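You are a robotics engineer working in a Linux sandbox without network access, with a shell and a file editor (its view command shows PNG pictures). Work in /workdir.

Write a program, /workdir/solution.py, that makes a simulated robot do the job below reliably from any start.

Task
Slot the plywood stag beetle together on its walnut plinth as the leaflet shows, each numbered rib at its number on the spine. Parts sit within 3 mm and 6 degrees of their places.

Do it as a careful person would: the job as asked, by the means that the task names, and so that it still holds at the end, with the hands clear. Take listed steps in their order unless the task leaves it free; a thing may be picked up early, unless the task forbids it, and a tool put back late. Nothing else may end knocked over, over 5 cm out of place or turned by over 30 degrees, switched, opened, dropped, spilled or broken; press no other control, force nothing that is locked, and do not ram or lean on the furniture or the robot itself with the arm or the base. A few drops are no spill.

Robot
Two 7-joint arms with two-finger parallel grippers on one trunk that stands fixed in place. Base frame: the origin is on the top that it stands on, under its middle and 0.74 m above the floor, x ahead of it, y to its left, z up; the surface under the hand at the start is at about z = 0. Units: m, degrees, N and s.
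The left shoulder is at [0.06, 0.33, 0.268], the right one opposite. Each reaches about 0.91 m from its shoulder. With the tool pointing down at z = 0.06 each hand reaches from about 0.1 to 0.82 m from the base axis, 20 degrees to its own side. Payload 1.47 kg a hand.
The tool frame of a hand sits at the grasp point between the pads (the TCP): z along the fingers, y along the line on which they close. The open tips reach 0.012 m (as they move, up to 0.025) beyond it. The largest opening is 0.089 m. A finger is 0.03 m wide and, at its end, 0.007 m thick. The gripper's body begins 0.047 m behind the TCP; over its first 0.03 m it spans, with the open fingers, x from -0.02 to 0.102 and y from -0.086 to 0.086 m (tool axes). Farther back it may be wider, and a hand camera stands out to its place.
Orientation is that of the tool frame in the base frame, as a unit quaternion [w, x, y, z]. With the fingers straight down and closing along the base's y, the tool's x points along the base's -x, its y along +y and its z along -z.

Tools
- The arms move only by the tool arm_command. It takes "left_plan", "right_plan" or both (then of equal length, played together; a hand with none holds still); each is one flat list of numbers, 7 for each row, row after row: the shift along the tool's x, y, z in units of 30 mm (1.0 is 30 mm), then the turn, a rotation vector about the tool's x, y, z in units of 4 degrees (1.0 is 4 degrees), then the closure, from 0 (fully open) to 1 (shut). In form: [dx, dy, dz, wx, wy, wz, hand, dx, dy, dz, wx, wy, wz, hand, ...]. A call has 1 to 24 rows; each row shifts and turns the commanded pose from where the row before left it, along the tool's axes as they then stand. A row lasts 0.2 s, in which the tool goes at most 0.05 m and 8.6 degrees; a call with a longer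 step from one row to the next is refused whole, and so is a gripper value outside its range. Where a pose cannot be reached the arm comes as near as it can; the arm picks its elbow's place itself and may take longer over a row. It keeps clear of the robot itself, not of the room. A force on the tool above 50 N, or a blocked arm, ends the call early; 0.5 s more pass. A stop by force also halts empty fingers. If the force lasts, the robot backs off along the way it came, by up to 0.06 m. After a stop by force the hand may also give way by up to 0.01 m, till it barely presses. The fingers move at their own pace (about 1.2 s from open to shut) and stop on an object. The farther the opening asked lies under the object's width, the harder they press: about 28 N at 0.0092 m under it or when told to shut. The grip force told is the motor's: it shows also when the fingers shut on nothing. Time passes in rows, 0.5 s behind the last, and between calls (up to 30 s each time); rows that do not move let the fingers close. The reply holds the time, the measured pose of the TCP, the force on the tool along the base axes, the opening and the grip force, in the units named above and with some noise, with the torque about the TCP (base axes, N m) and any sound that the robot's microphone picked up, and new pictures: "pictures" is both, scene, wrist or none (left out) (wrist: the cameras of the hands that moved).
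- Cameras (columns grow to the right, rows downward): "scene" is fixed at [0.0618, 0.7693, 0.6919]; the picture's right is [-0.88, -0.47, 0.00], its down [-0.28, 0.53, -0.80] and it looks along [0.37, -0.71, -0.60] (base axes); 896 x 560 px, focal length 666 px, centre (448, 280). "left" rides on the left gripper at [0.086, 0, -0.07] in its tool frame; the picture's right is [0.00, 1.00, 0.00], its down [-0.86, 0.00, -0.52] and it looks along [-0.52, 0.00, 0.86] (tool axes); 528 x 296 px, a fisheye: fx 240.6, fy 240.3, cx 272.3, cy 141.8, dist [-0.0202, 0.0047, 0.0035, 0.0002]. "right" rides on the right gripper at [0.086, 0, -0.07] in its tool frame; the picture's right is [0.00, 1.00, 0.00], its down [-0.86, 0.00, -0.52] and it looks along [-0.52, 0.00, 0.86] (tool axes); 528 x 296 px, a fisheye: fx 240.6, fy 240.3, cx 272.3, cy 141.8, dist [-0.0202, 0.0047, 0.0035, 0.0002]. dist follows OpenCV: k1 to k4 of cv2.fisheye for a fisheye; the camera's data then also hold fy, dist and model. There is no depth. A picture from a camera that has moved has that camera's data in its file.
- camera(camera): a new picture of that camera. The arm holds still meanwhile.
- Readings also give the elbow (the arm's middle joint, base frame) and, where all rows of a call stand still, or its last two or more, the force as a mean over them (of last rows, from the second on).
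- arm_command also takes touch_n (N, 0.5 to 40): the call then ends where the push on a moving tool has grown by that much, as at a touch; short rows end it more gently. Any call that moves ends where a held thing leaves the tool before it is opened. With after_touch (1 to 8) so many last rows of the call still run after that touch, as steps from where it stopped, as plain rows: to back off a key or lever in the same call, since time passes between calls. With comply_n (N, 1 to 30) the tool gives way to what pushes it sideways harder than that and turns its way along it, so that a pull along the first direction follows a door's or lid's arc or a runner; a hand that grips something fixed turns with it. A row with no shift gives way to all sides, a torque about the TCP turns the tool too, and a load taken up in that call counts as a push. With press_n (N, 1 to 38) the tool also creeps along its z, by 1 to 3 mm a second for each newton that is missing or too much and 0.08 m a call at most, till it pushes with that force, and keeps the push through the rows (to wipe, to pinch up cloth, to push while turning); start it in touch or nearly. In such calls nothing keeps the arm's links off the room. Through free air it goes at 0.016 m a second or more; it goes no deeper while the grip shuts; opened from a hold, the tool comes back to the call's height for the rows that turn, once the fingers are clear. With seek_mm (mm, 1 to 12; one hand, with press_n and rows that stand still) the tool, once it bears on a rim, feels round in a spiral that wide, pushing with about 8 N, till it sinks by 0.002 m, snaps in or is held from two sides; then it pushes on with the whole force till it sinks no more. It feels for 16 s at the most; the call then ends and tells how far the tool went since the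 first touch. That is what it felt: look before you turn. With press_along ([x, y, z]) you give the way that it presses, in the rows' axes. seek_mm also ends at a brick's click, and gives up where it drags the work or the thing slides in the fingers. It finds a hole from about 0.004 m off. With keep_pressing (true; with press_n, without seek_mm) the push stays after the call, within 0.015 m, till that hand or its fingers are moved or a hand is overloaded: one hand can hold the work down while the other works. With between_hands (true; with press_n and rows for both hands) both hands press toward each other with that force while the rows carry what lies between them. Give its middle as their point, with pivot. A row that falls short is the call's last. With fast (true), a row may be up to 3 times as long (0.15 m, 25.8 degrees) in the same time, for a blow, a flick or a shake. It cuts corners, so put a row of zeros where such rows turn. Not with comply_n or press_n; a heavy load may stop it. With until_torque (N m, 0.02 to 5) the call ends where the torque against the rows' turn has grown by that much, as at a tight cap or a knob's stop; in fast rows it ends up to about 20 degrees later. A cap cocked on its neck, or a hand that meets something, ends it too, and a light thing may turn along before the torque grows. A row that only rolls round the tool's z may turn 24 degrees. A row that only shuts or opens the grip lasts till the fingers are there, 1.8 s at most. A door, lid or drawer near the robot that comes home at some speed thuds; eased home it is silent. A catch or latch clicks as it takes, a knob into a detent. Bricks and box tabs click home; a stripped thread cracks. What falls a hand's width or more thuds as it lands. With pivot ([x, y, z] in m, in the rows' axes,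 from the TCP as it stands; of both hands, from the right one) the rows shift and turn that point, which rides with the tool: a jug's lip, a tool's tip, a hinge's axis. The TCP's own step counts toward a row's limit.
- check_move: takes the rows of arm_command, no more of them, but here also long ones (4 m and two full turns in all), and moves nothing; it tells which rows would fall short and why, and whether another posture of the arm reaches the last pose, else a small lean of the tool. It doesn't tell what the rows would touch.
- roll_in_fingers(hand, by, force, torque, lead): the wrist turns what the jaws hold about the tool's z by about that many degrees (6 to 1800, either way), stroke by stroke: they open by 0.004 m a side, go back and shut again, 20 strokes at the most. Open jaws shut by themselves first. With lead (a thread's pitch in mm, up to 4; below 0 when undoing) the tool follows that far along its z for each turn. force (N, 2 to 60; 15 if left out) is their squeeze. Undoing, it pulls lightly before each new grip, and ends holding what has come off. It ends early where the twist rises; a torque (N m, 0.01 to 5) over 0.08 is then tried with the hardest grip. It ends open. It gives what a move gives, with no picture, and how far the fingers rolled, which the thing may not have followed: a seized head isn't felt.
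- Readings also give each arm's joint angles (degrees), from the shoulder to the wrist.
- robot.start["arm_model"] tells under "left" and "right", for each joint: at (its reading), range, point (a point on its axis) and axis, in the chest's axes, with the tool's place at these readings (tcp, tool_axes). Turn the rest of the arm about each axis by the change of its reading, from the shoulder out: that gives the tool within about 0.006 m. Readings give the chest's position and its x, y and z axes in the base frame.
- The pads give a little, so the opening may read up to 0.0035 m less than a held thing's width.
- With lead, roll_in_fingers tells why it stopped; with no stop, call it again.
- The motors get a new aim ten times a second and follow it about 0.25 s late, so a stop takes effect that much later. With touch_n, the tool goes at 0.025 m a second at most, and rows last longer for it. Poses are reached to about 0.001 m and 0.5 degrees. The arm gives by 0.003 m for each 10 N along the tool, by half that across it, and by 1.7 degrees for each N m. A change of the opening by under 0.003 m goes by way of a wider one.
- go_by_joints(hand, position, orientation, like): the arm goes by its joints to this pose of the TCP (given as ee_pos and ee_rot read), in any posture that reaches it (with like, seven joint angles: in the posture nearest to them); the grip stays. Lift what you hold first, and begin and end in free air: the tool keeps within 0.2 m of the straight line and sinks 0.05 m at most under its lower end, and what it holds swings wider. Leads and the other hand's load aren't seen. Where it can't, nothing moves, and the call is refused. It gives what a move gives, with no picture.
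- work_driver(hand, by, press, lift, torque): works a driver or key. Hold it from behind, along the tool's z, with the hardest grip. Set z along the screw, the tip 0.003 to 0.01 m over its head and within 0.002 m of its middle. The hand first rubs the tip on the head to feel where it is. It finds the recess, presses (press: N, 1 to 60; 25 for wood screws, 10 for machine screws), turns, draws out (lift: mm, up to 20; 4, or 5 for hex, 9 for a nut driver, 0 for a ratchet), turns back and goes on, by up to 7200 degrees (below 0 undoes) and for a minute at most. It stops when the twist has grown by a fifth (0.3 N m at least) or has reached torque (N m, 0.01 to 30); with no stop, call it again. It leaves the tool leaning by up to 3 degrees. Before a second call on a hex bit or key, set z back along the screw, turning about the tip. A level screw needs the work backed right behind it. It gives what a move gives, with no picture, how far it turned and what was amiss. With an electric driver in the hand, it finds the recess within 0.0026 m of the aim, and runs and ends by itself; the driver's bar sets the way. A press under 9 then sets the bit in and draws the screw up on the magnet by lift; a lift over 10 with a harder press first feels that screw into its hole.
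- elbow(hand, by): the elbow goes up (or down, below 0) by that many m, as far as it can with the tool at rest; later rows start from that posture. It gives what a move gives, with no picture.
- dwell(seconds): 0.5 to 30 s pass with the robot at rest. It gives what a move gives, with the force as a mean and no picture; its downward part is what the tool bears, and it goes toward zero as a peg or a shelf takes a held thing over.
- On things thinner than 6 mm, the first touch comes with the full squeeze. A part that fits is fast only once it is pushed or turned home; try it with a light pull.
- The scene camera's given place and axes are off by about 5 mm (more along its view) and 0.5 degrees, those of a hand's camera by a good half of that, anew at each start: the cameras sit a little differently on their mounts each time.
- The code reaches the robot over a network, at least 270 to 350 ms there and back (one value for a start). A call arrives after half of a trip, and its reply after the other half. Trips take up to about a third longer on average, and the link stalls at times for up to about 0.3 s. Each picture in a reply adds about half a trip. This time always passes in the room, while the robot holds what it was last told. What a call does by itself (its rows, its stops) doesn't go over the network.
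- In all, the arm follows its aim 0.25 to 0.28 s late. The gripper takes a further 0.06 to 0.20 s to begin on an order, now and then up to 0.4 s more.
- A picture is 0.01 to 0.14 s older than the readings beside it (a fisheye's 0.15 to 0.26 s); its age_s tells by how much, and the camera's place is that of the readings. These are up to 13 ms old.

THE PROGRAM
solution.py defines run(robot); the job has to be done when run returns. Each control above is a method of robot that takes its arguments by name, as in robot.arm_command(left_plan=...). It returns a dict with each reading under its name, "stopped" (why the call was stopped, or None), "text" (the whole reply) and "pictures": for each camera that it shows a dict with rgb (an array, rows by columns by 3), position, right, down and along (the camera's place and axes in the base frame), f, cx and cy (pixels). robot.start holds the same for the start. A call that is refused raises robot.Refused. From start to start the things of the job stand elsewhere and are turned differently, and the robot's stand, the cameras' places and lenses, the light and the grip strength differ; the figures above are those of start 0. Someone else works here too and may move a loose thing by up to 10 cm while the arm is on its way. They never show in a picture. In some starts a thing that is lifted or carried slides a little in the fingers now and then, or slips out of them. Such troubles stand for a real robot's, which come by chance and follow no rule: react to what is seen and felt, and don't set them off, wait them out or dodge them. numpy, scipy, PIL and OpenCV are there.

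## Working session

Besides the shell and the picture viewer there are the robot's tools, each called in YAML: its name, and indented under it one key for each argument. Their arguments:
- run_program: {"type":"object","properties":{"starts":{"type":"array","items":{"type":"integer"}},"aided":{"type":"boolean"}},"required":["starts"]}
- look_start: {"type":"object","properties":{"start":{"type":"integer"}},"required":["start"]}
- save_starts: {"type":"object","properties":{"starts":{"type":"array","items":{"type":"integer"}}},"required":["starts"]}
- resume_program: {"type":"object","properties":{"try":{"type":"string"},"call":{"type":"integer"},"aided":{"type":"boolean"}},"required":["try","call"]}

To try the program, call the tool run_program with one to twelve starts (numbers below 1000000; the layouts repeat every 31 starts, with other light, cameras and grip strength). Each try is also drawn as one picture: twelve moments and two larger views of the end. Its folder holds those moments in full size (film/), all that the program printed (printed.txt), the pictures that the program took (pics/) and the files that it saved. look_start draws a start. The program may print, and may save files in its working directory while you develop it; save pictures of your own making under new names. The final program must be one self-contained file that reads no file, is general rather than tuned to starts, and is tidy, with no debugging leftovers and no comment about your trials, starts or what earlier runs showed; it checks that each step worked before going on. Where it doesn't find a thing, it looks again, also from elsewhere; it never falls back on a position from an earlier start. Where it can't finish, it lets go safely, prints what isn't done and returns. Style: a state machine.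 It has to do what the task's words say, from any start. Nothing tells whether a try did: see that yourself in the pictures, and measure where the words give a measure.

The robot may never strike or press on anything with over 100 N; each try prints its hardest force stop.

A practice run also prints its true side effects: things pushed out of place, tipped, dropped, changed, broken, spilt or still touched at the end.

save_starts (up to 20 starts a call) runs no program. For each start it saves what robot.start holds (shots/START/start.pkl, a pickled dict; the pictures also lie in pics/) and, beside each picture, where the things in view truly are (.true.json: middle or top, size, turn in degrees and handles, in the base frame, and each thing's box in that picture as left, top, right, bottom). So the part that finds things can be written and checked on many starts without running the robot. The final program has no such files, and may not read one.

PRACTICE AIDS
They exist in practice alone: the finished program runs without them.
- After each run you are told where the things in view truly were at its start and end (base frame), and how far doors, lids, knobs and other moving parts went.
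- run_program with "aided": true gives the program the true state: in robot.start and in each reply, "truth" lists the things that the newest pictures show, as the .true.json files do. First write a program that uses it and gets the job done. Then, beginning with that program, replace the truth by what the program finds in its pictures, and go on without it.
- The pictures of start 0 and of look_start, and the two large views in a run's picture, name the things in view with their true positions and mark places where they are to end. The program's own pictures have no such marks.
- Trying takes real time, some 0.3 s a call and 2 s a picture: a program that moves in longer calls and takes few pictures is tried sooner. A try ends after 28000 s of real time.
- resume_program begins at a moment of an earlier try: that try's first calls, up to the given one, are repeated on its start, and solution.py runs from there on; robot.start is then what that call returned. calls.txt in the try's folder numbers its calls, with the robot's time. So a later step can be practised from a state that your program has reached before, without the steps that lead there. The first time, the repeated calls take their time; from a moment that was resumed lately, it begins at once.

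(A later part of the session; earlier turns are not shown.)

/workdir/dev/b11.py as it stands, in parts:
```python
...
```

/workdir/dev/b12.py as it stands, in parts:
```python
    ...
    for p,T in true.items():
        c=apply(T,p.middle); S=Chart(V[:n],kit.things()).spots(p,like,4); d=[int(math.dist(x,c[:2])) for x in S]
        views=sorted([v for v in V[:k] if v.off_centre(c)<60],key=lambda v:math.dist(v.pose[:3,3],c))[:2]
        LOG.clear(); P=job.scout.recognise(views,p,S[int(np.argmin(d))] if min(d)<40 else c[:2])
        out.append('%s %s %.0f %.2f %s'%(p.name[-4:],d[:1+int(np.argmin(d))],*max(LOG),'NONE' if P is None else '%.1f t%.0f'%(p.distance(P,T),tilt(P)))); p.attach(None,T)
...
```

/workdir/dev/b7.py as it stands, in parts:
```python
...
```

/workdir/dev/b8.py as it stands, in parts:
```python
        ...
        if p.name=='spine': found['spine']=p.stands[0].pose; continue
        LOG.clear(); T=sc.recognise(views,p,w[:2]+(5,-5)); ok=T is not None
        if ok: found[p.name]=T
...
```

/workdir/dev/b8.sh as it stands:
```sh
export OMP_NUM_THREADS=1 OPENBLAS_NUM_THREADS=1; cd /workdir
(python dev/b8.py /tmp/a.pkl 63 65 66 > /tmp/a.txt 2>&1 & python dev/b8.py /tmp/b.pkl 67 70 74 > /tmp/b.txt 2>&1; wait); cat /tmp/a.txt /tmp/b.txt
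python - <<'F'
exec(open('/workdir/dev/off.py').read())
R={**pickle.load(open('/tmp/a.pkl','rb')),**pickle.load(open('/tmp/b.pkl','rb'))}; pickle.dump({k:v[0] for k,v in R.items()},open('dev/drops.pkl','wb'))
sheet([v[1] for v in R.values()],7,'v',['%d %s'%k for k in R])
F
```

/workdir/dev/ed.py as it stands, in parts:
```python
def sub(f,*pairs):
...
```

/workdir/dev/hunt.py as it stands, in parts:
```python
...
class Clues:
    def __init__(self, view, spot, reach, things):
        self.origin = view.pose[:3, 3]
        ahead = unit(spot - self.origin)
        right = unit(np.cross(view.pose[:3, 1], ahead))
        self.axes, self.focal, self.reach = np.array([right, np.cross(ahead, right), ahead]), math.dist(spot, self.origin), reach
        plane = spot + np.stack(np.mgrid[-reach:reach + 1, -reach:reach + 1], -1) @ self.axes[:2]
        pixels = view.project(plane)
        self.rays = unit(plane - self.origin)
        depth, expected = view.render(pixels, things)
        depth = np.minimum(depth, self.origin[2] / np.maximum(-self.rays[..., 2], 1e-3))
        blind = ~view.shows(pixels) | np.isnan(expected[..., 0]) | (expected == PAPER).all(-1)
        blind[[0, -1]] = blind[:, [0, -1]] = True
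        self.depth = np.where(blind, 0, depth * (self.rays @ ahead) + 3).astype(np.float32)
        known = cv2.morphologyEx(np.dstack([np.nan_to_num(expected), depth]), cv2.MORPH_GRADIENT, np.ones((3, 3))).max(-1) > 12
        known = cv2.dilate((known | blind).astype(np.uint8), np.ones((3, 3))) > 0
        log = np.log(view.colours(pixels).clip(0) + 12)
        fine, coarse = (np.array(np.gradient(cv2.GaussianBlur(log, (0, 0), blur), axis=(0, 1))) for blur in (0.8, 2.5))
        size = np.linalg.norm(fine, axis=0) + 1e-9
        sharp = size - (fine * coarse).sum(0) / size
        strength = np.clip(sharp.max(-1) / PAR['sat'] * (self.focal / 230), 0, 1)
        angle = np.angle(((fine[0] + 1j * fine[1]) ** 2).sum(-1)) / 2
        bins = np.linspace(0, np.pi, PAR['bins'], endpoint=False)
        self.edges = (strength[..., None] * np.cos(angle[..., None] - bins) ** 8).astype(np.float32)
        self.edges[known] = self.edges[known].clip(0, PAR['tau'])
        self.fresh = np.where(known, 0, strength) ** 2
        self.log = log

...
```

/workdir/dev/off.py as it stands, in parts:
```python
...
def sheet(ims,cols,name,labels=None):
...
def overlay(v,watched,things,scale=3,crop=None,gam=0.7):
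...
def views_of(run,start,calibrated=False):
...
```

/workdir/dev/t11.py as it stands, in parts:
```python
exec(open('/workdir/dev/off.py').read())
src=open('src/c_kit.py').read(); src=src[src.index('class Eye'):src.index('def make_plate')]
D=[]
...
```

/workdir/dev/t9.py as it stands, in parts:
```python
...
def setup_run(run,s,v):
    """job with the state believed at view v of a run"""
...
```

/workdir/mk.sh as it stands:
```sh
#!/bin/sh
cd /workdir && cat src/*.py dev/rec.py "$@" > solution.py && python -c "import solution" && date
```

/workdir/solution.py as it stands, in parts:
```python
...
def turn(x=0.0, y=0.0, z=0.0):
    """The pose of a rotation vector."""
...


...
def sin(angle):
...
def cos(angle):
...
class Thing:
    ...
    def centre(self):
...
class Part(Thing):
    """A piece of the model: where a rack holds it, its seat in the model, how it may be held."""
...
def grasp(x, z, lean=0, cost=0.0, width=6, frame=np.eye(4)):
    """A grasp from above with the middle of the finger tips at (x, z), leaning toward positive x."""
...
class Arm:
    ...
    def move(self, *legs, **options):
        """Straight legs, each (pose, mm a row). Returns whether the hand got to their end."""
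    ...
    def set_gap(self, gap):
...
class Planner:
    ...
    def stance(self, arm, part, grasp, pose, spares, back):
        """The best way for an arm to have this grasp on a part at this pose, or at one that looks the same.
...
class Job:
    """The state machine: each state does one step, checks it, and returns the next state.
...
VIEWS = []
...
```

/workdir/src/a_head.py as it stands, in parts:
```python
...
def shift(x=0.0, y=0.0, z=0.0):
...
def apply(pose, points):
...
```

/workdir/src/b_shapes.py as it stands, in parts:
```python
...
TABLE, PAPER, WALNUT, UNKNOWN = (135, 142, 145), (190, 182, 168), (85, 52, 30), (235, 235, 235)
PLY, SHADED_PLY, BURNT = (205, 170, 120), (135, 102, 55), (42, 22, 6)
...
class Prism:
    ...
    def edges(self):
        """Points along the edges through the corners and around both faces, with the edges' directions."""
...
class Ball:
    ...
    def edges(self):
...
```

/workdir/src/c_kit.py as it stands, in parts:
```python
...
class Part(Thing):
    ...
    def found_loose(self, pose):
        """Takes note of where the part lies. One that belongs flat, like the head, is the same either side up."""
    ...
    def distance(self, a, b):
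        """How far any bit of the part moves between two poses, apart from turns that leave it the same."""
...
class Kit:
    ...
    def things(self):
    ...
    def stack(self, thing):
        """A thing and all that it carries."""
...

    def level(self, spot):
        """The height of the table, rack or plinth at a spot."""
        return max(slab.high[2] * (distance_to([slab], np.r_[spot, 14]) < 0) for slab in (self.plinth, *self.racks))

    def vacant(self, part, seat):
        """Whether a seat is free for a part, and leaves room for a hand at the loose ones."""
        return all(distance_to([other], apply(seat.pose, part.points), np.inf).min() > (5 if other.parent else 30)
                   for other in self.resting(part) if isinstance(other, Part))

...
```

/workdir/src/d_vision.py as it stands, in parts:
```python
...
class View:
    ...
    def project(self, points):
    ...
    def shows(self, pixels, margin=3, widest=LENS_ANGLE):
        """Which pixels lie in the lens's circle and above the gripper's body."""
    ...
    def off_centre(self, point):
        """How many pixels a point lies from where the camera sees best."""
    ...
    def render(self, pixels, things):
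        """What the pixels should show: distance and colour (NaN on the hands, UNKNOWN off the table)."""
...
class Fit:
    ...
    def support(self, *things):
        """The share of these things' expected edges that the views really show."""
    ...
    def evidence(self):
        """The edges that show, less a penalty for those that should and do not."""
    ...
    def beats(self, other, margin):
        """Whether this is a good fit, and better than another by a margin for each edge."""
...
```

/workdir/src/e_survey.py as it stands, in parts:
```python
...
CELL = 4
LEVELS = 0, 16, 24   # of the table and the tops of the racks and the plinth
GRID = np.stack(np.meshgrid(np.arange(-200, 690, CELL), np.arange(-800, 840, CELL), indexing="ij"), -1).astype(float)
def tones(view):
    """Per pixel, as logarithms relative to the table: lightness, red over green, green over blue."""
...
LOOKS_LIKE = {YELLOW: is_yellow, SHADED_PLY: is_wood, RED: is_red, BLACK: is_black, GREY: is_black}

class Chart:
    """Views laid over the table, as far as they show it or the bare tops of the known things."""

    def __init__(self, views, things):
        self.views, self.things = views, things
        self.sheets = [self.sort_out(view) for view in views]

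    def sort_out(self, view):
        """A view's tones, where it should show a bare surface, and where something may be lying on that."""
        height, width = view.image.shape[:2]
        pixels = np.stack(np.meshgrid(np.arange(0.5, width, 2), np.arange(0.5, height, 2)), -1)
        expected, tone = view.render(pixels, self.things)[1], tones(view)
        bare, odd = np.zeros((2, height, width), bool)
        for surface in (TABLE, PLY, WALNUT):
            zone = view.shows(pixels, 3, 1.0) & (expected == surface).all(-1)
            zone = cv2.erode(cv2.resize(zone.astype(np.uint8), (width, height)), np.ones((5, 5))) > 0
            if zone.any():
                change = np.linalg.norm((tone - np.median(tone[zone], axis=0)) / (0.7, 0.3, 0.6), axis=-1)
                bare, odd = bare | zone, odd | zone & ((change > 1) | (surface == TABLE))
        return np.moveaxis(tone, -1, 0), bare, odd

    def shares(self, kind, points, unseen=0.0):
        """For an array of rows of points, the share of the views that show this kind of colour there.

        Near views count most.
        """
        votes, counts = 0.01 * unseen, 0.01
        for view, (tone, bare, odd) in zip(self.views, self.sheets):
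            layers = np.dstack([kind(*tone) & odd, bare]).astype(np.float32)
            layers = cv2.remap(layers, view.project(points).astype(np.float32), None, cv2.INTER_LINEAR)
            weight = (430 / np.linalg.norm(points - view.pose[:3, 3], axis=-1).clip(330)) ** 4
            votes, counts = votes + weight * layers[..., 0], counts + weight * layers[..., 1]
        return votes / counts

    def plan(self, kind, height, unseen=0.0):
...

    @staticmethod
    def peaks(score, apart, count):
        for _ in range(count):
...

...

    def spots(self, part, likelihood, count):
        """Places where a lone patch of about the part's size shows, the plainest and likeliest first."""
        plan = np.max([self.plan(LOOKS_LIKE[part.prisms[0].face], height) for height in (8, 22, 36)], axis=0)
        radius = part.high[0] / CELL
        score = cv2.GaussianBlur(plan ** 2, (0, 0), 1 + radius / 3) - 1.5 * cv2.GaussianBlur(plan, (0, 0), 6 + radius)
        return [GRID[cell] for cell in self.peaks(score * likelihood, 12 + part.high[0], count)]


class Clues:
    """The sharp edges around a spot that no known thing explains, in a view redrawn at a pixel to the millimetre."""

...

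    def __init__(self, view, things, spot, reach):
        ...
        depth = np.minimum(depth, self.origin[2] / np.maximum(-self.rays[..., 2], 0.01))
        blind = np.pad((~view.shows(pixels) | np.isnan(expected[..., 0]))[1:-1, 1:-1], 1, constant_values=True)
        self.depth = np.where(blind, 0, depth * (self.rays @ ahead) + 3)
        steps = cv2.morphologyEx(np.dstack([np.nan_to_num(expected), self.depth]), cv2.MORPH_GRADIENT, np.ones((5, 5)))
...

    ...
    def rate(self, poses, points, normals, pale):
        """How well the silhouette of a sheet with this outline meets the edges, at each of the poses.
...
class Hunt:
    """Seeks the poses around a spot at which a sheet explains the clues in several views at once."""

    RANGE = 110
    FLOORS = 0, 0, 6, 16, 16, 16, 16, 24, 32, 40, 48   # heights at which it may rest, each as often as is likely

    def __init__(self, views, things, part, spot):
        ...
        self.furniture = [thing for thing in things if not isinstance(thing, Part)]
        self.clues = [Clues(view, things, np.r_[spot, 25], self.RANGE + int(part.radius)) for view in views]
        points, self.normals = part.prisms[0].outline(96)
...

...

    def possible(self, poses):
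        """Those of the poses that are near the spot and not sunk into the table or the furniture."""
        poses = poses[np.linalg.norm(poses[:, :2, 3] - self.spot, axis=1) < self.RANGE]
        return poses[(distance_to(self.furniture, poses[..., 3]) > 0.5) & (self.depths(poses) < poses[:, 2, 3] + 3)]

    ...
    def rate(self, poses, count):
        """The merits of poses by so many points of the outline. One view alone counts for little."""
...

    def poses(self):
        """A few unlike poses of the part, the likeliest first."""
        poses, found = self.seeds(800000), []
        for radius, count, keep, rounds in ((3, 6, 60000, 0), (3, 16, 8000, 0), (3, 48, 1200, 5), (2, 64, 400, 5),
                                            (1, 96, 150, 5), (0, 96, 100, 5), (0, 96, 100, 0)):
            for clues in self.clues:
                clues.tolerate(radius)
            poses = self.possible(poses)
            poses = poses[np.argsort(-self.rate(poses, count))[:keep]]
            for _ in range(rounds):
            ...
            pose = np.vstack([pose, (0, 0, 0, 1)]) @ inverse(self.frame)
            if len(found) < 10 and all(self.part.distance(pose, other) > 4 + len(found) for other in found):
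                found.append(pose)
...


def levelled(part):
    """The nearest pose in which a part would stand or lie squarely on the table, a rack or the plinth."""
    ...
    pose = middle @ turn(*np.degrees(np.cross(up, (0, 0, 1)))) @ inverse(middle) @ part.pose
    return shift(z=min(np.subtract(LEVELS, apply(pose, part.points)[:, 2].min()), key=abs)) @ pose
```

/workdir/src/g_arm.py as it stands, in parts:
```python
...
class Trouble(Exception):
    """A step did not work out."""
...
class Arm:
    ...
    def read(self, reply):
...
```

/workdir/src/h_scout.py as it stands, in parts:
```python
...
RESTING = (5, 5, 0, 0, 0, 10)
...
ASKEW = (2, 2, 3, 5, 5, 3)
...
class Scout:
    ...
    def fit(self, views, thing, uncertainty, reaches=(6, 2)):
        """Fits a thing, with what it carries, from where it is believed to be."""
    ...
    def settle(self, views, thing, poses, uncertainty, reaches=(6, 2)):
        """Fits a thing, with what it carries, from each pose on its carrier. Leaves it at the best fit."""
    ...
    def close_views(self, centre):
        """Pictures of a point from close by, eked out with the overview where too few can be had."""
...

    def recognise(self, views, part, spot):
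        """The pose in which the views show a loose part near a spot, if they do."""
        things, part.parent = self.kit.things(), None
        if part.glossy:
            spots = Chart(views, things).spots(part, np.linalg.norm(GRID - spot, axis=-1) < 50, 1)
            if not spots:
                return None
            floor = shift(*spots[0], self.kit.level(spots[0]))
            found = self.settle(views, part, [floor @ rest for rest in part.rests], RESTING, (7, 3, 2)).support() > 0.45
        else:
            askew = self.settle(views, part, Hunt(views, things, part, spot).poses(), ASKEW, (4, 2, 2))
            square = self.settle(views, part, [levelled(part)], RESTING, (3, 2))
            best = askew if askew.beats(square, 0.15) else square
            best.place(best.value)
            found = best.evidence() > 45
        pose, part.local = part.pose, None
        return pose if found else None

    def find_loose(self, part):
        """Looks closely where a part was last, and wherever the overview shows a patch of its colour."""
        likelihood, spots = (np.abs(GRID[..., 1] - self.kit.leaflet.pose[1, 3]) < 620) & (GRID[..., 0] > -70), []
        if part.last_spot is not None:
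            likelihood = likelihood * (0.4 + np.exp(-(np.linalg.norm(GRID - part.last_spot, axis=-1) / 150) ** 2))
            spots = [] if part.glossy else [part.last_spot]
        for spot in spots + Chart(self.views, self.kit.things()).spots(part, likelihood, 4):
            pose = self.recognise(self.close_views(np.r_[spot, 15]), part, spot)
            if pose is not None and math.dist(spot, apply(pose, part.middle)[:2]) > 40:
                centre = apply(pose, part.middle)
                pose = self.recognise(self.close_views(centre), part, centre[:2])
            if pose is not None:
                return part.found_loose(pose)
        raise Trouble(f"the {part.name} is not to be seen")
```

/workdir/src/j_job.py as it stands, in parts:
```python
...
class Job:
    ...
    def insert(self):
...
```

```bash
cd /workdir && python - <<'F'
import sys; sys.path.insert(0,'dev')
from ed import sub
s=open('src/e_survey.py').read()
a=s.index('class Chart:'); b=s.index('    @staticmethod\n    def peaks')
s=s[:a]+'''class Chart:
    """Views laid over a plan of the table, as far as they should show one kind of bare surface."""

    def __init__(self, views, things, surface=TABLE):
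        self.views, self.surface = views, surface
        self.sheets = [self.sort_out(view, things) for view in views]

    def sort_out(self, view, things):
        """A view's tones, where it should show the surface, and where something may be lying on that."""
        height, width = view.image.shape[:2]
        pixels, tone = np.stack(np.meshgrid(np.arange(0.5, width, 2), np.arange(0.5, height, 2)), -1), tones(view)
        bare = view.shows(pixels, 3, 1.0) & (view.render(pixels, things)[1] == self.surface).all(-1)
        odd = bare = cv2.erode(cv2.resize(bare.astype(np.uint8), (width, height)), np.ones((5, 5))) > 0
        if self.surface != TABLE and bare.any():
            odd = bare & (np.linalg.norm((tone - np.median(tone[bare], axis=0)) / (1.1, 0.4, 0.8), axis=-1) > 1)
        return np.moveaxis(tone, -1, 0), bare, odd

    def plan(self, kind, height, unseen=0.0):
        """For each cell, the share of the views that show this kind of colour there. Near views count most."""
        points, votes, counts = np.insert(GRID, 2, LEVELS[self.surface] + height, -1), 0.01 * unseen, 0.01
        for view, (tone, bare, odd) in zip(self.views, self.sheets):
            layers = np.dstack([kind(*tone) & odd, bare]).astype(np.float32)
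            layers = cv2.remap(layers, view.project(points).astype(np.float32), None, cv2.INTER_LINEAR)
            weight = (430 / np.linalg.norm(points - view.pose[:3, 3], axis=-1)) ** 4
            votes, counts = votes + weight * layers[..., 0], counts + weight * layers[..., 1]
        return votes / counts

'''+s[b:]
a=s.index('    def spots('); b=s.index('class Clues')
s=s[:a]+'''    def spots(self, part, likelihood, count):
        """Points of the surface where a lone patch of about the part's size shows, the plainest and likeliest first."""
        plan, radius = self.plan(LOOKS_LIKE[part.prisms[0].face], 11), part.high[0] / CELL
        score = cv2.GaussianBlur(plan, (0, 0), 1 + radius / 3) - 2.5 * cv2.GaussianBlur(plan, (0, 0), 6 + radius)
        return [np.r_[GRID[cell], LEVELS[self.surface]] for cell in self.peaks(score * likelihood, 12 + part.high[0], count)]


'''+s[b:]
s=s.replace('LEVELS = 0, 16, 24   # of the table and the tops of the racks and the plinth','LEVELS = {TABLE: 0, PLY: 16, WALNUT: 24}   # of the table and the tops of the racks and the plinth')
s=s.replace('np.subtract(LEVELS, apply','np.subtract([*LEVELS.values()], apply')
s=s.replace('''        self.clues = [Clues(view, things, np.r_[spot, 25], self''','''        self.clues = [Clues(view, things, spot, self''').replace('poses[:, :2, 3] - self.spot, axis','poses[:, :2, 3] - self.spot[:2], axis')
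open('src/e_survey.py','w').write(s)
s=open('src/h_scout.py').read()
s=s[:s.index('    def recognise(')]+'''    def recognise(self, views, part, spot):
        """The pose in which the views show a loose part near a spot, if they do."""
        things, part.parent = self.kit.things(), None
        if part.glossy:
            near = np.linalg.norm(GRID - spot[:2], axis=-1) < 50
            poses = [shift(*place) @ rest for surface in LEVELS
                     for place in Chart(views, things, surface).spots(part, near, 1) for rest in part.rests]
            found = poses and self.settle(views, part, poses, RESTING, (7, 3, 2)).evidence() > 5
        else:
            askew = self.settle(views, part, Hunt(views, things, part, spot).poses(), ASKEW, (4, 2, 2))
            square = self.settle(views, part, [levelled(part)], RESTING, (3, 2))
            best = askew if askew.beats(square, 0.15) else square
            best.place(best.value)
            found = best.evidence() > 45
        pose, part.local = part.local, None
        return pose if found else None

    def likely_spots(self, part):
        """Where a part was last, and where the overview shows patches of its colour."""
        likelihood, lost = (np.abs(GRID[..., 1] - self.kit.leaflet.pose[1, 3]) < 620) & (GRID[..., 0] > -70), part.last_spot
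        if lost is not None:
            likelihood = likelihood * (1 + 2 * np.exp(-(np.linalg.norm(GRID - lost, axis=-1) / 150) ** 2))
            yield np.r_[lost, 16]
        for surface in [TABLE] if lost is None else LEVELS:
            yield from Chart(self.views, self.kit.things(), surface).spots(part, likelihood, 4 if surface == TABLE else 2)

    def find_loose(self, part):
        """Looks closely at the likely spots, and once more where the part turns up far aside."""
        for spot in self.likely_spots(part):
            pose = self.recognise(self.close_views(spot), part, spot)
            if pose is not None and math.dist(spot, apply(pose, part.middle)) > 40:
                spot = apply(pose, part.middle)
                pose = self.recognise(self.close_views(spot), part, spot)
            if pose is not None:
                return part.found_loose(pose)
        raise Trouble(f"the {part.name} is not to be seen")
'''
open('src/h_scout.py','w').write(s)
s=open('src/c_kit.py').read()
a=s.index('    def level(self'); b=s.index('    def vacant(')
open('src/c_kit.py','w').write(s[:a]+s[b:])
F
grep -n -A4 "def spots" /tmp/src_021/e_survey.py
sed -i 's/math.dist(x,c\[:2\])/math.dist(x[:2],c[:2])/; s/else c\[:2\])/else c)/' dev/b12.py; sed -i 's/w\[:2\]+(5,-5)/np.r_[w[:2]+(5,-5),16]/' dev/b8.py
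export OMP_NUM_THREADS=1; python dev/b12.py 0 & python dev/b12.py 1; wait
```

```text
111:    def spots(self, part, count):
112-        """Places where a lone patch of about the part's size shows, the plainest first."""
113-        plan, radius = self.plan(LOOKS_LIKE[part.prisms[0].face], 10), part.high[0] / CELL
114-        score = cv2.GaussianBlur(plan, (0, 0), 1 + radius / 3) - 2.5 * cv2.GaussianBlur(plan, (0, 0), 6 + radius)
115-        return [GRID[cell] for cell in self.peaks(score, 12 + part.high[0], count)]
33 |  eye [0] 38 0.85 0.2 t0 |  eye [2] 30 0.80 0.1 t0 | neck [4] 74 0.83 1.3 t0
31 |  eye [1] 59 0.97 0.1 t0 |  eye [1] 56 0.97 0.0 t0 | neck [1] 118 0.98 0.1 t0
37 |  eye [353, 2] 26 0.75 1.1 t0 |  eye [3] 60 0.88 0.6 t90 | neck [4] 114 0.97 0.1 t0
38 |  eye [449, 1] 62 0.97 0.1 t0 |  eye [2] 61 0.97 0.1 t0 | neck [3] 124 0.98 0.1 t0
41 |  eye [303, 2] 41 0.86 0.6 t0 |  eye [0] 56 0.97 0.1 t0 | neck [2] 146 0.97 0.0 t0
42 |  eye [193, 3] 58 0.85 0.2 t90 |  eye [2] 38 0.85 0.7 t0 | neck [1] 120 0.98 0.1 t0
44 |  eye [2] 34 0.79 0.9 t0 |  eye [2] 61 0.97 0.1 t0 | neck [2] 123 0.98 0.2 t0
45 |  eye [1] 58 0.97 0.7 t0 |  eye [3] 53 0.96 0.4 t0 | neck [2] 108 0.96 0.1 t0
46 |  eye [3] 53 0.96 0.7 t0 |  eye [1] 58 0.97 0.1 t0 | neck [635, 1] 111 0.97 0.1 t0
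47 |  eye [2] 22 0.73 1.1 t0 |  eye [2] 48 0.89 0.0 t0 | neck [630, 3] -18 0.53 NONE
51 |  eye [122, 2] 36 0.82 0.7 t0 |  eye [1] 20 0.73 0.7 t0 | neck [224, 4] 110 0.91 0.2 t0
61 |  eye [0] 50 0.92 0.7 t0 |  eye [2] 43 0.92 0.1 t0 | neck [2] 116 0.98 0.1 t0
63 |  eye [97, 1] 40 0.90 0.0 t0 |  eye [1] 60 0.97 0.0 t0 | neck [2] 154 0.99 0.1 t0
65 |  eye [0] 49 0.93 0.6 t0 |  eye [3] 36 0.82 0.2 t0 | neck [1] 108 0.96 0.0 t0
66 |  eye [1] 48 0.91 0.5 t0 |  eye [2] 48 0.90 0.1 t0 | neck [17] 116 0.98 0.1 t0
67 |  eye [183, 1] 53 0.96 0.6 t0 |  eye [1] 58 0.97 0.0 t0 | neck [2] 140 0.96 1.5 t2
70 |  eye [1] 58 0.97 0.1 t0 |  eye [0] 59 0.97 0.1 t0 | neck [1] 122 0.98 0.1 t0
74 |  eye [1] 57 0.97 0.1 t0 |  eye [2] 63 0.97 0.2 t0 | neck [1] 116 0.98 0.1 t0
```

```bash
cd /workdir && python - <<'F'
exec(open('/workdir/dev/b7.py').read())
ims=[]
for run,s in (('021',47),('021',33),('023',67)):
    V=views_of(run,s,True)[0]; k=next((i for i,v in enumerate(V) if v.tag.startswith('approach')),None)
    job,kit,V=setup_run(run,s,k); p=kit.neck; c=p.centre; T=p.pose
    views=sorted([v for v in V[:k] if v.off_centre(c)<60],key=lambda v:math.dist(v.pose[:3,3],c))[:2]
    ims+=[overlay(v,[p],kit.things(),3,(360,300)) for v in views]
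    f=job.scout.fit(views,p,RESTING,(3,2)); print(s,c,f.evidence(),f.support(),[math.dist(v.pose[:3,3],c) for v in views])
    p.local=None; H=Hunt(views,kit.things(),p,c); P=H.poses(); print([round(p.distance(q,T)) for q in P],H.rate(np.array([(q@H.frame)[:3] for q in [T]+P]),96))
    ims+=[255*(c.edges.max(-1)*(c.depth>0)).T for c in H.clues]
sheet(ims,4,'v')
F
```

```text
47 [570.64 431.24  12.  ] 105.0 0.9487179487179487 [198.6957402522454, 258.282860263134]
[110, 97, 93, 101, 118, 104, 106, 114, 119, 92] [0.31 0.42 0.4  0.4  0.4  0.4  0.4  0.4  0.4  0.39 0.39]
33 [170.73 580.14  12.  ] 70.0 0.8290598290598291 [204.74076490328042, 204.75752829650494]
[1, 5, 7] [0.32 0.34 0.28 0.24]
67 [ 211.31 -109.75   12.  ] 87.0 0.8709677419354839 [207.48422473621667, 207.57045668198194]
[2, 6, 7, 8, 15, 17, 28, 19, 21, 22] [0.4  0.41 0.27 0.27 0.25 0.21 0.2  0.19 0.17 0.14 0.14]
```

View /workdir/pics/v.png

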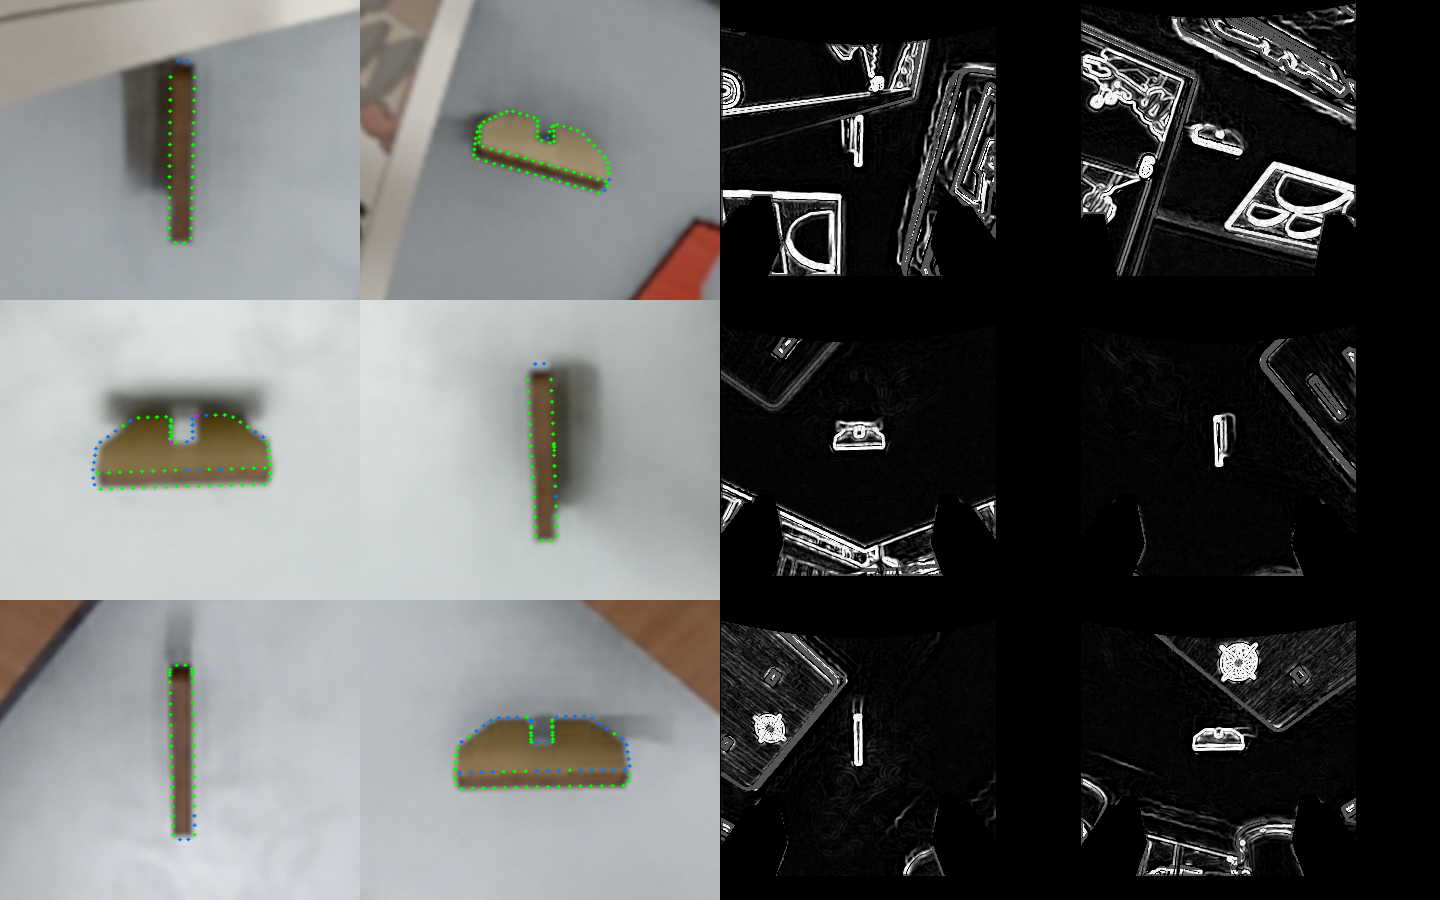

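```bash
cd /workdir && python - <<'F'
import sys; sys.path.insert(0,'dev')
from ed import sub
sub('e_survey.py',
('''    RANGE = 110
''','''    NEAR, FAR = 40, 110
'''),
('self.RANGE + int','self.FAR + int'),
('''    def possible(self, poses):''','''    def possible(self, poses, within):'''),
('axis=1) < self.RANGE]','axis=1) < within]'),
('''    def poses(self):
        """A few unlike poses of the part, the likeliest first."""
        poses, found = self.seeds(800000), []
''','''    def poses(self):
        seeds = self.seeds(800000)
        return self.best(seeds, self.NEAR) + self.best(seeds, self.FAR)

    def best(self, poses, within):
        """A few unlike poses of the part within a distance of the spot, grown from these seeds."""
        found = []
'''),
('self.possible(poses)\n','self.possible(poses, within)\n'),
('len(found) < 10 and','len(found) < 8 and'),
('''        blind = np.pad((~view.shows(pixels) | np.isnan(expected[..., 0]))[1:-1, 1:-1], 1, constant_values=True)
''','''        blind = ~view.shows(pixels) | np.isnan(expected[..., 0]) | (expected == PAPER).all(-1)
        blind[[0, -1]] = blind[:, [0, -1]] = True
'''))
sub('h_scout.py',('''            square = self.settle(views, part, [levelled(part)], RESTING, (3, 2))
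            best = askew if askew.beats(square, 0.15) else square
''','''            pose, square = part.pose, self.settle(views, part, [levelled(part)], RESTING, (3, 2))
            best = askew if askew.beats(square, 0.15 if part.distance(pose, part.pose) > 2.5 else 0.6) else square
'''))
F
export OMP_NUM_THREADS=1; (python dev/b12.py 0 & python dev/b12.py 1; wait) | cut -d'|' -f1,4; sh dev/b8.sh | awk '/NONE/{print} /err [0-9][0-9]/{print} /err [2-9]\./{print} /Error/{print} {n++} END{print n}'; cat dev/sims.sh
```

```text
33 | neck [4] 76 0.84 0.3 t0
31 | neck [1] 118 0.98 0.2 t0
38 | neck [3] 142 0.99 0.0 t0
37 | neck [4] 114 0.97 0.1 t0
42 | neck [1] 124 0.98 0.1 t0
41 | neck [2] 145 0.97 0.1 t0
45 | neck [2] 110 0.97 0.1 t0
44 | neck [2] 140 0.98 0.2 t0
47 | neck [630, 3] 106 0.93 0.1 t0
46 | neck [635, 1] 111 0.97 0.1 t0
61 | neck [2] 123 0.98 0.1 t0
51 | neck [224, 4] 110 0.91 0.1 t0
65 | neck [1] 108 0.96 0.0 t0
63 | neck [2] 154 0.99 0.1 t0
67 | neck [2] 143 0.97 0.2 t0
66 | neck [17] 116 0.98 0.1 t0
74 | neck [1] 114 0.98 0.1 t0
70 | neck [1] 124 0.98 0.1 t0
40
export OMP_NUM_THREADS=1 OPENBLAS_NUM_THREADS=1; cd /workdir
(python dev/sim.py $(seq 0 15) > /tmp/a.txt 2>&1 &  python dev/sim.py $(seq 16 30) > /tmp/b.txt 2>&1; wait); cat /tmp/a.txt /tmp/b.txt | uniq | cut -c1-110 | tr -s ' ' | tr '\n' ';' | sed 's/start /\n/g; s/The beetle is complete./OK/g' | cut -c1-420
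```

```bash
cd /workdir && cat dev/sim.py; time timeout 570 sh dev/sims.sh
```

```text
"""kinematic dry run: python dev/sim.py STARTS"""
__name__='x'
exec(open('/workdir/dev/t9.py').read())
import os
class Fake:
    class Refused(Exception): pass
    def __init__(s,start):
        s.start=start; s.t=0; s.n=0
        s.lk={'left':Linkage(1),'right':Linkage(-1)}
        s.q={h:np.array(start[h+'_joint angles']) for h in s.lk}; s.T={h:read_pose(start,h) for h in s.lk}; s.gap={h:88 for h in s.lk}
    def reply(s):
        r={'stopped':None,'pictures':{}}
        for h in s.lk:
            x,y,z,w=Rotation.from_matrix(s.T[h][:3,:3]).as_quat(); C=s.T[h]@CAMERA_MOUNT
            r.update({h+'_ee_rot':[w,x,y,z],h+'_ee_pos':s.T[h][:3,3]/1000,h+'_joint angles':s.q[h],h+'_grip_width':s.gap[h]/1000,h+'_force':[0,0,0]})
            r['pictures'][h]={**s.start['pictures'][h],'right':C[:3,0],'down':C[:3,1],'along':C[:3,2]}
        return r
    def arm_command(s,**a):
        h='left' if 'left_plan' in a else 'right'; s.t+=0.9
        for row in np.reshape(a[h+'_plan'],(-1,7)):
            T=s.T[h]@shift(*row[:3]*30)@turn(*row[3:6]*4); s.t+=0.2
            if np.abs(row[:6]).max()>1e-6:
                S=np.vstack([s.lk[h].solutions(T),s.lk[h].nearby(T,s.q[h])]); d=np.linalg.norm(S-s.q[h],axis=1)
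                if d.min(initial=99)>35: print('  short',job.part and job.part.name,T[:3,3].round()); break
                s.q[h]=S[d.argmin()]; s.T[h]=T
            g=np.interp(-row[6],-np.array((1,0.93,0.8,0.5,0.3,0)),(0,5.9,18.1,44.1,61.9,88.9))
            if g>0: s.gap[h]=g; s.shut=s.__dict__.get('shut',{}); s.shut[h]=0
            elif not s.shut[h]:
                st=job.stance if job.stance.arm.name==h else job.stance.taker; s.gap[h]=st.grasp.width; s.shut[h]=1
        return s.reply()
    def go_by_joints(s,hand,position,orientation,like):
        T=shift(*1000*np.array(position)); T[:3,:3]=Rotation.from_quat([*orientation[1:],orientation[0]]).as_matrix()
        s.t+=1.5+np.abs(s.q[hand]-like).max()/60; s.n+=1
        s.T[hand]=T; s.q[hand]=np.array(like); return s.reply()
def stub(self,*a):
    self.agreement={t:np.ones(50,bool) for t in self.watched}; return self
Fit.run=stub
def survey(self):
    self.overview(); self.circle_plinth(12)
Scout.forget=lambda *a:None
Scout.survey=survey
_ins=Job.insert
def ins(self):
    st=self.stance
    if st.seat is not self.part.goal: print('  stand',self.part.name,st.arm.name,st.seat.base.name,st.seat.place[:2,3])
    elif st.cost+self.grasp.cost>9: print('  hard',self.part.name,st.arm.name,round(st.cost),st.joints.round())
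    return _ins(self)
Job.insert=ins
_ho=Job.hand_over
def ho(self):
    print('  handover',self.part.name,self.stance.arm.name,round(self.stance.cost)); return _ho(self)
Job.hand_over=ho
for s in map(int,sys.argv[1:]):
    job,kit=setup(s); R=Fake(job.arms[0].robot.start)
    for a in job.arms: a.robot=R
    exec(os.environ.get('PRE',''))
    t0=time.time(); print('start',s); job.run(); print('  sim %.0f s, %d swings, cpu %.0f'%(R.t,R.n,time.time()-t0),flush=True)

0; stand right eye right rack of the spine [50. 5.];OK; sim 992 s, 121 swings, cpu 102;
1;OK; sim 943 s, 109 swings, cpu 25;
2; hard title plate left 8 [ 12. -16. 14. 167. -160. -20. 144.];OK; sim 966 s, 116 swings, cpu 25;
3;OK; sim 979 s, 119 swings, cpu 35;
4;OK; sim 952 s, 114 swings, cpu 18;
5;OK; sim 965 s, 127 swings, cpu 19;
6;OK; sim 994 s, 124 swings, cpu 18;
7; stand title plate left rack of the ribs [-63. 102.]; hard title plate left 12 [ 13. -9. 26. 163. -171. -26. 30.];OK; sim 979 s, 126 swings, cpu 67;
8;OK; sim 965 s, 121 swings, cpu 33;
9;OK; sim 932 s, 114 swings, cpu 22;
10;OK; sim 1014 s, 129 swings, cpu 39;
11;OK; sim 1073 s, 136 swings, cpu 24;
12;OK; sim 1005 s, 125 swings, cpu 18;
13;OK; sim 933 s, 112 swings, cpu 26;
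14;OK; sim 958 s, 121 swings, cpu 20;
15; stand title plate left rack of the ribs [ -63. -102.];OK; sim 991 s, 120 swings, cpu 29;
16;OK; sim 953 s, 115 swings, cpu 67;
17;OK; sim 957 s, 120 swings, cpu 34;
18;OK; sim 1020 s, 128 swings, cpu 24;
19;OK; sim 921 s, 111 swings, cpu 19;
20; stand neck left rack of the ribs [ -63. -102.];OK; sim 987 s, 121 swings, cpu 38;
21;OK; sim 931 s, 116 swings, cpu 22;
22;OK; sim 999 s, 123 swings, cpu 20;
23;OK; sim 955 s, 115 swings, cpu 24;
24;OK; sim 997 s, 141 swings, cpu 37;
25;OK; sim 1032 s, 126 swings, cpu 79;
26;OK; sim 958 s, 120 swings, cpu 27;
27;OK; sim 929 s, 112 swings, cpu 43;
28;OK; sim 944 s, 114 swings, cpu 16;
29;OK; sim 1063 s, 126 swings, cpu 24;
30;OK; sim 967 s, 119 swings, cpu 27;
real	8m44.125s
user	16m56.709s
sys	0m2.244s
```

```bash
cd /workdir
cat > dev/e41.py <<'F'

# dev: lets some parts fall once, to try the recovery
_grip=Job.grip; DROPPED=set(); RNG=[]
def grip(self):
    arm=self.stance.arm; nxt=_grip(self); p=self.part
    if not RNG: RNG.append(np.random.default_rng(int(1e4*abs(arm.robot.start['left_ee_pos'][0]+arm.robot.start['right_ee_pos'][1]))))
    rng=RNG[0]
    if nxt==self.carry and p.name not in DROPPED:
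        DROPPED.add(p.name)
        if rng.random()<(0.8 if 'rail' in p.name else 0.12 if 'rib' in p.name else 0.3):
            a=rng.uniform(0,6.3); far=rng.choice([0,5,12,25])
            arm.move((shift(far*np.cos(a),far*np.sin(a),rng.choice([5,30,50]))@arm.aim@turn(x=rng.normal(0,7),y=rng.normal(0,8)),15))
            print('DROP',p.name,'call',CALLS[0],'view',len(VIEWS)); arm.set_gap(self.grasp.width+5); arm.set_gap(0)
    return nxt
Job.grip=grip
_found=Part.found_loose
def found(self,pose):
    _found(self,pose); print('  found',self.name,self.centre.round(),'tilt %.0f'%np.degrees(np.arccos(np.clip(self.pose[2,2],-1,1))),'view',len(VIEWS))
Part.found_loose=found
F
./mk.sh dev/e41.py; python -m pyflakes solution.py 2>/dev/null | head
```

```text
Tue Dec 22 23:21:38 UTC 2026
```

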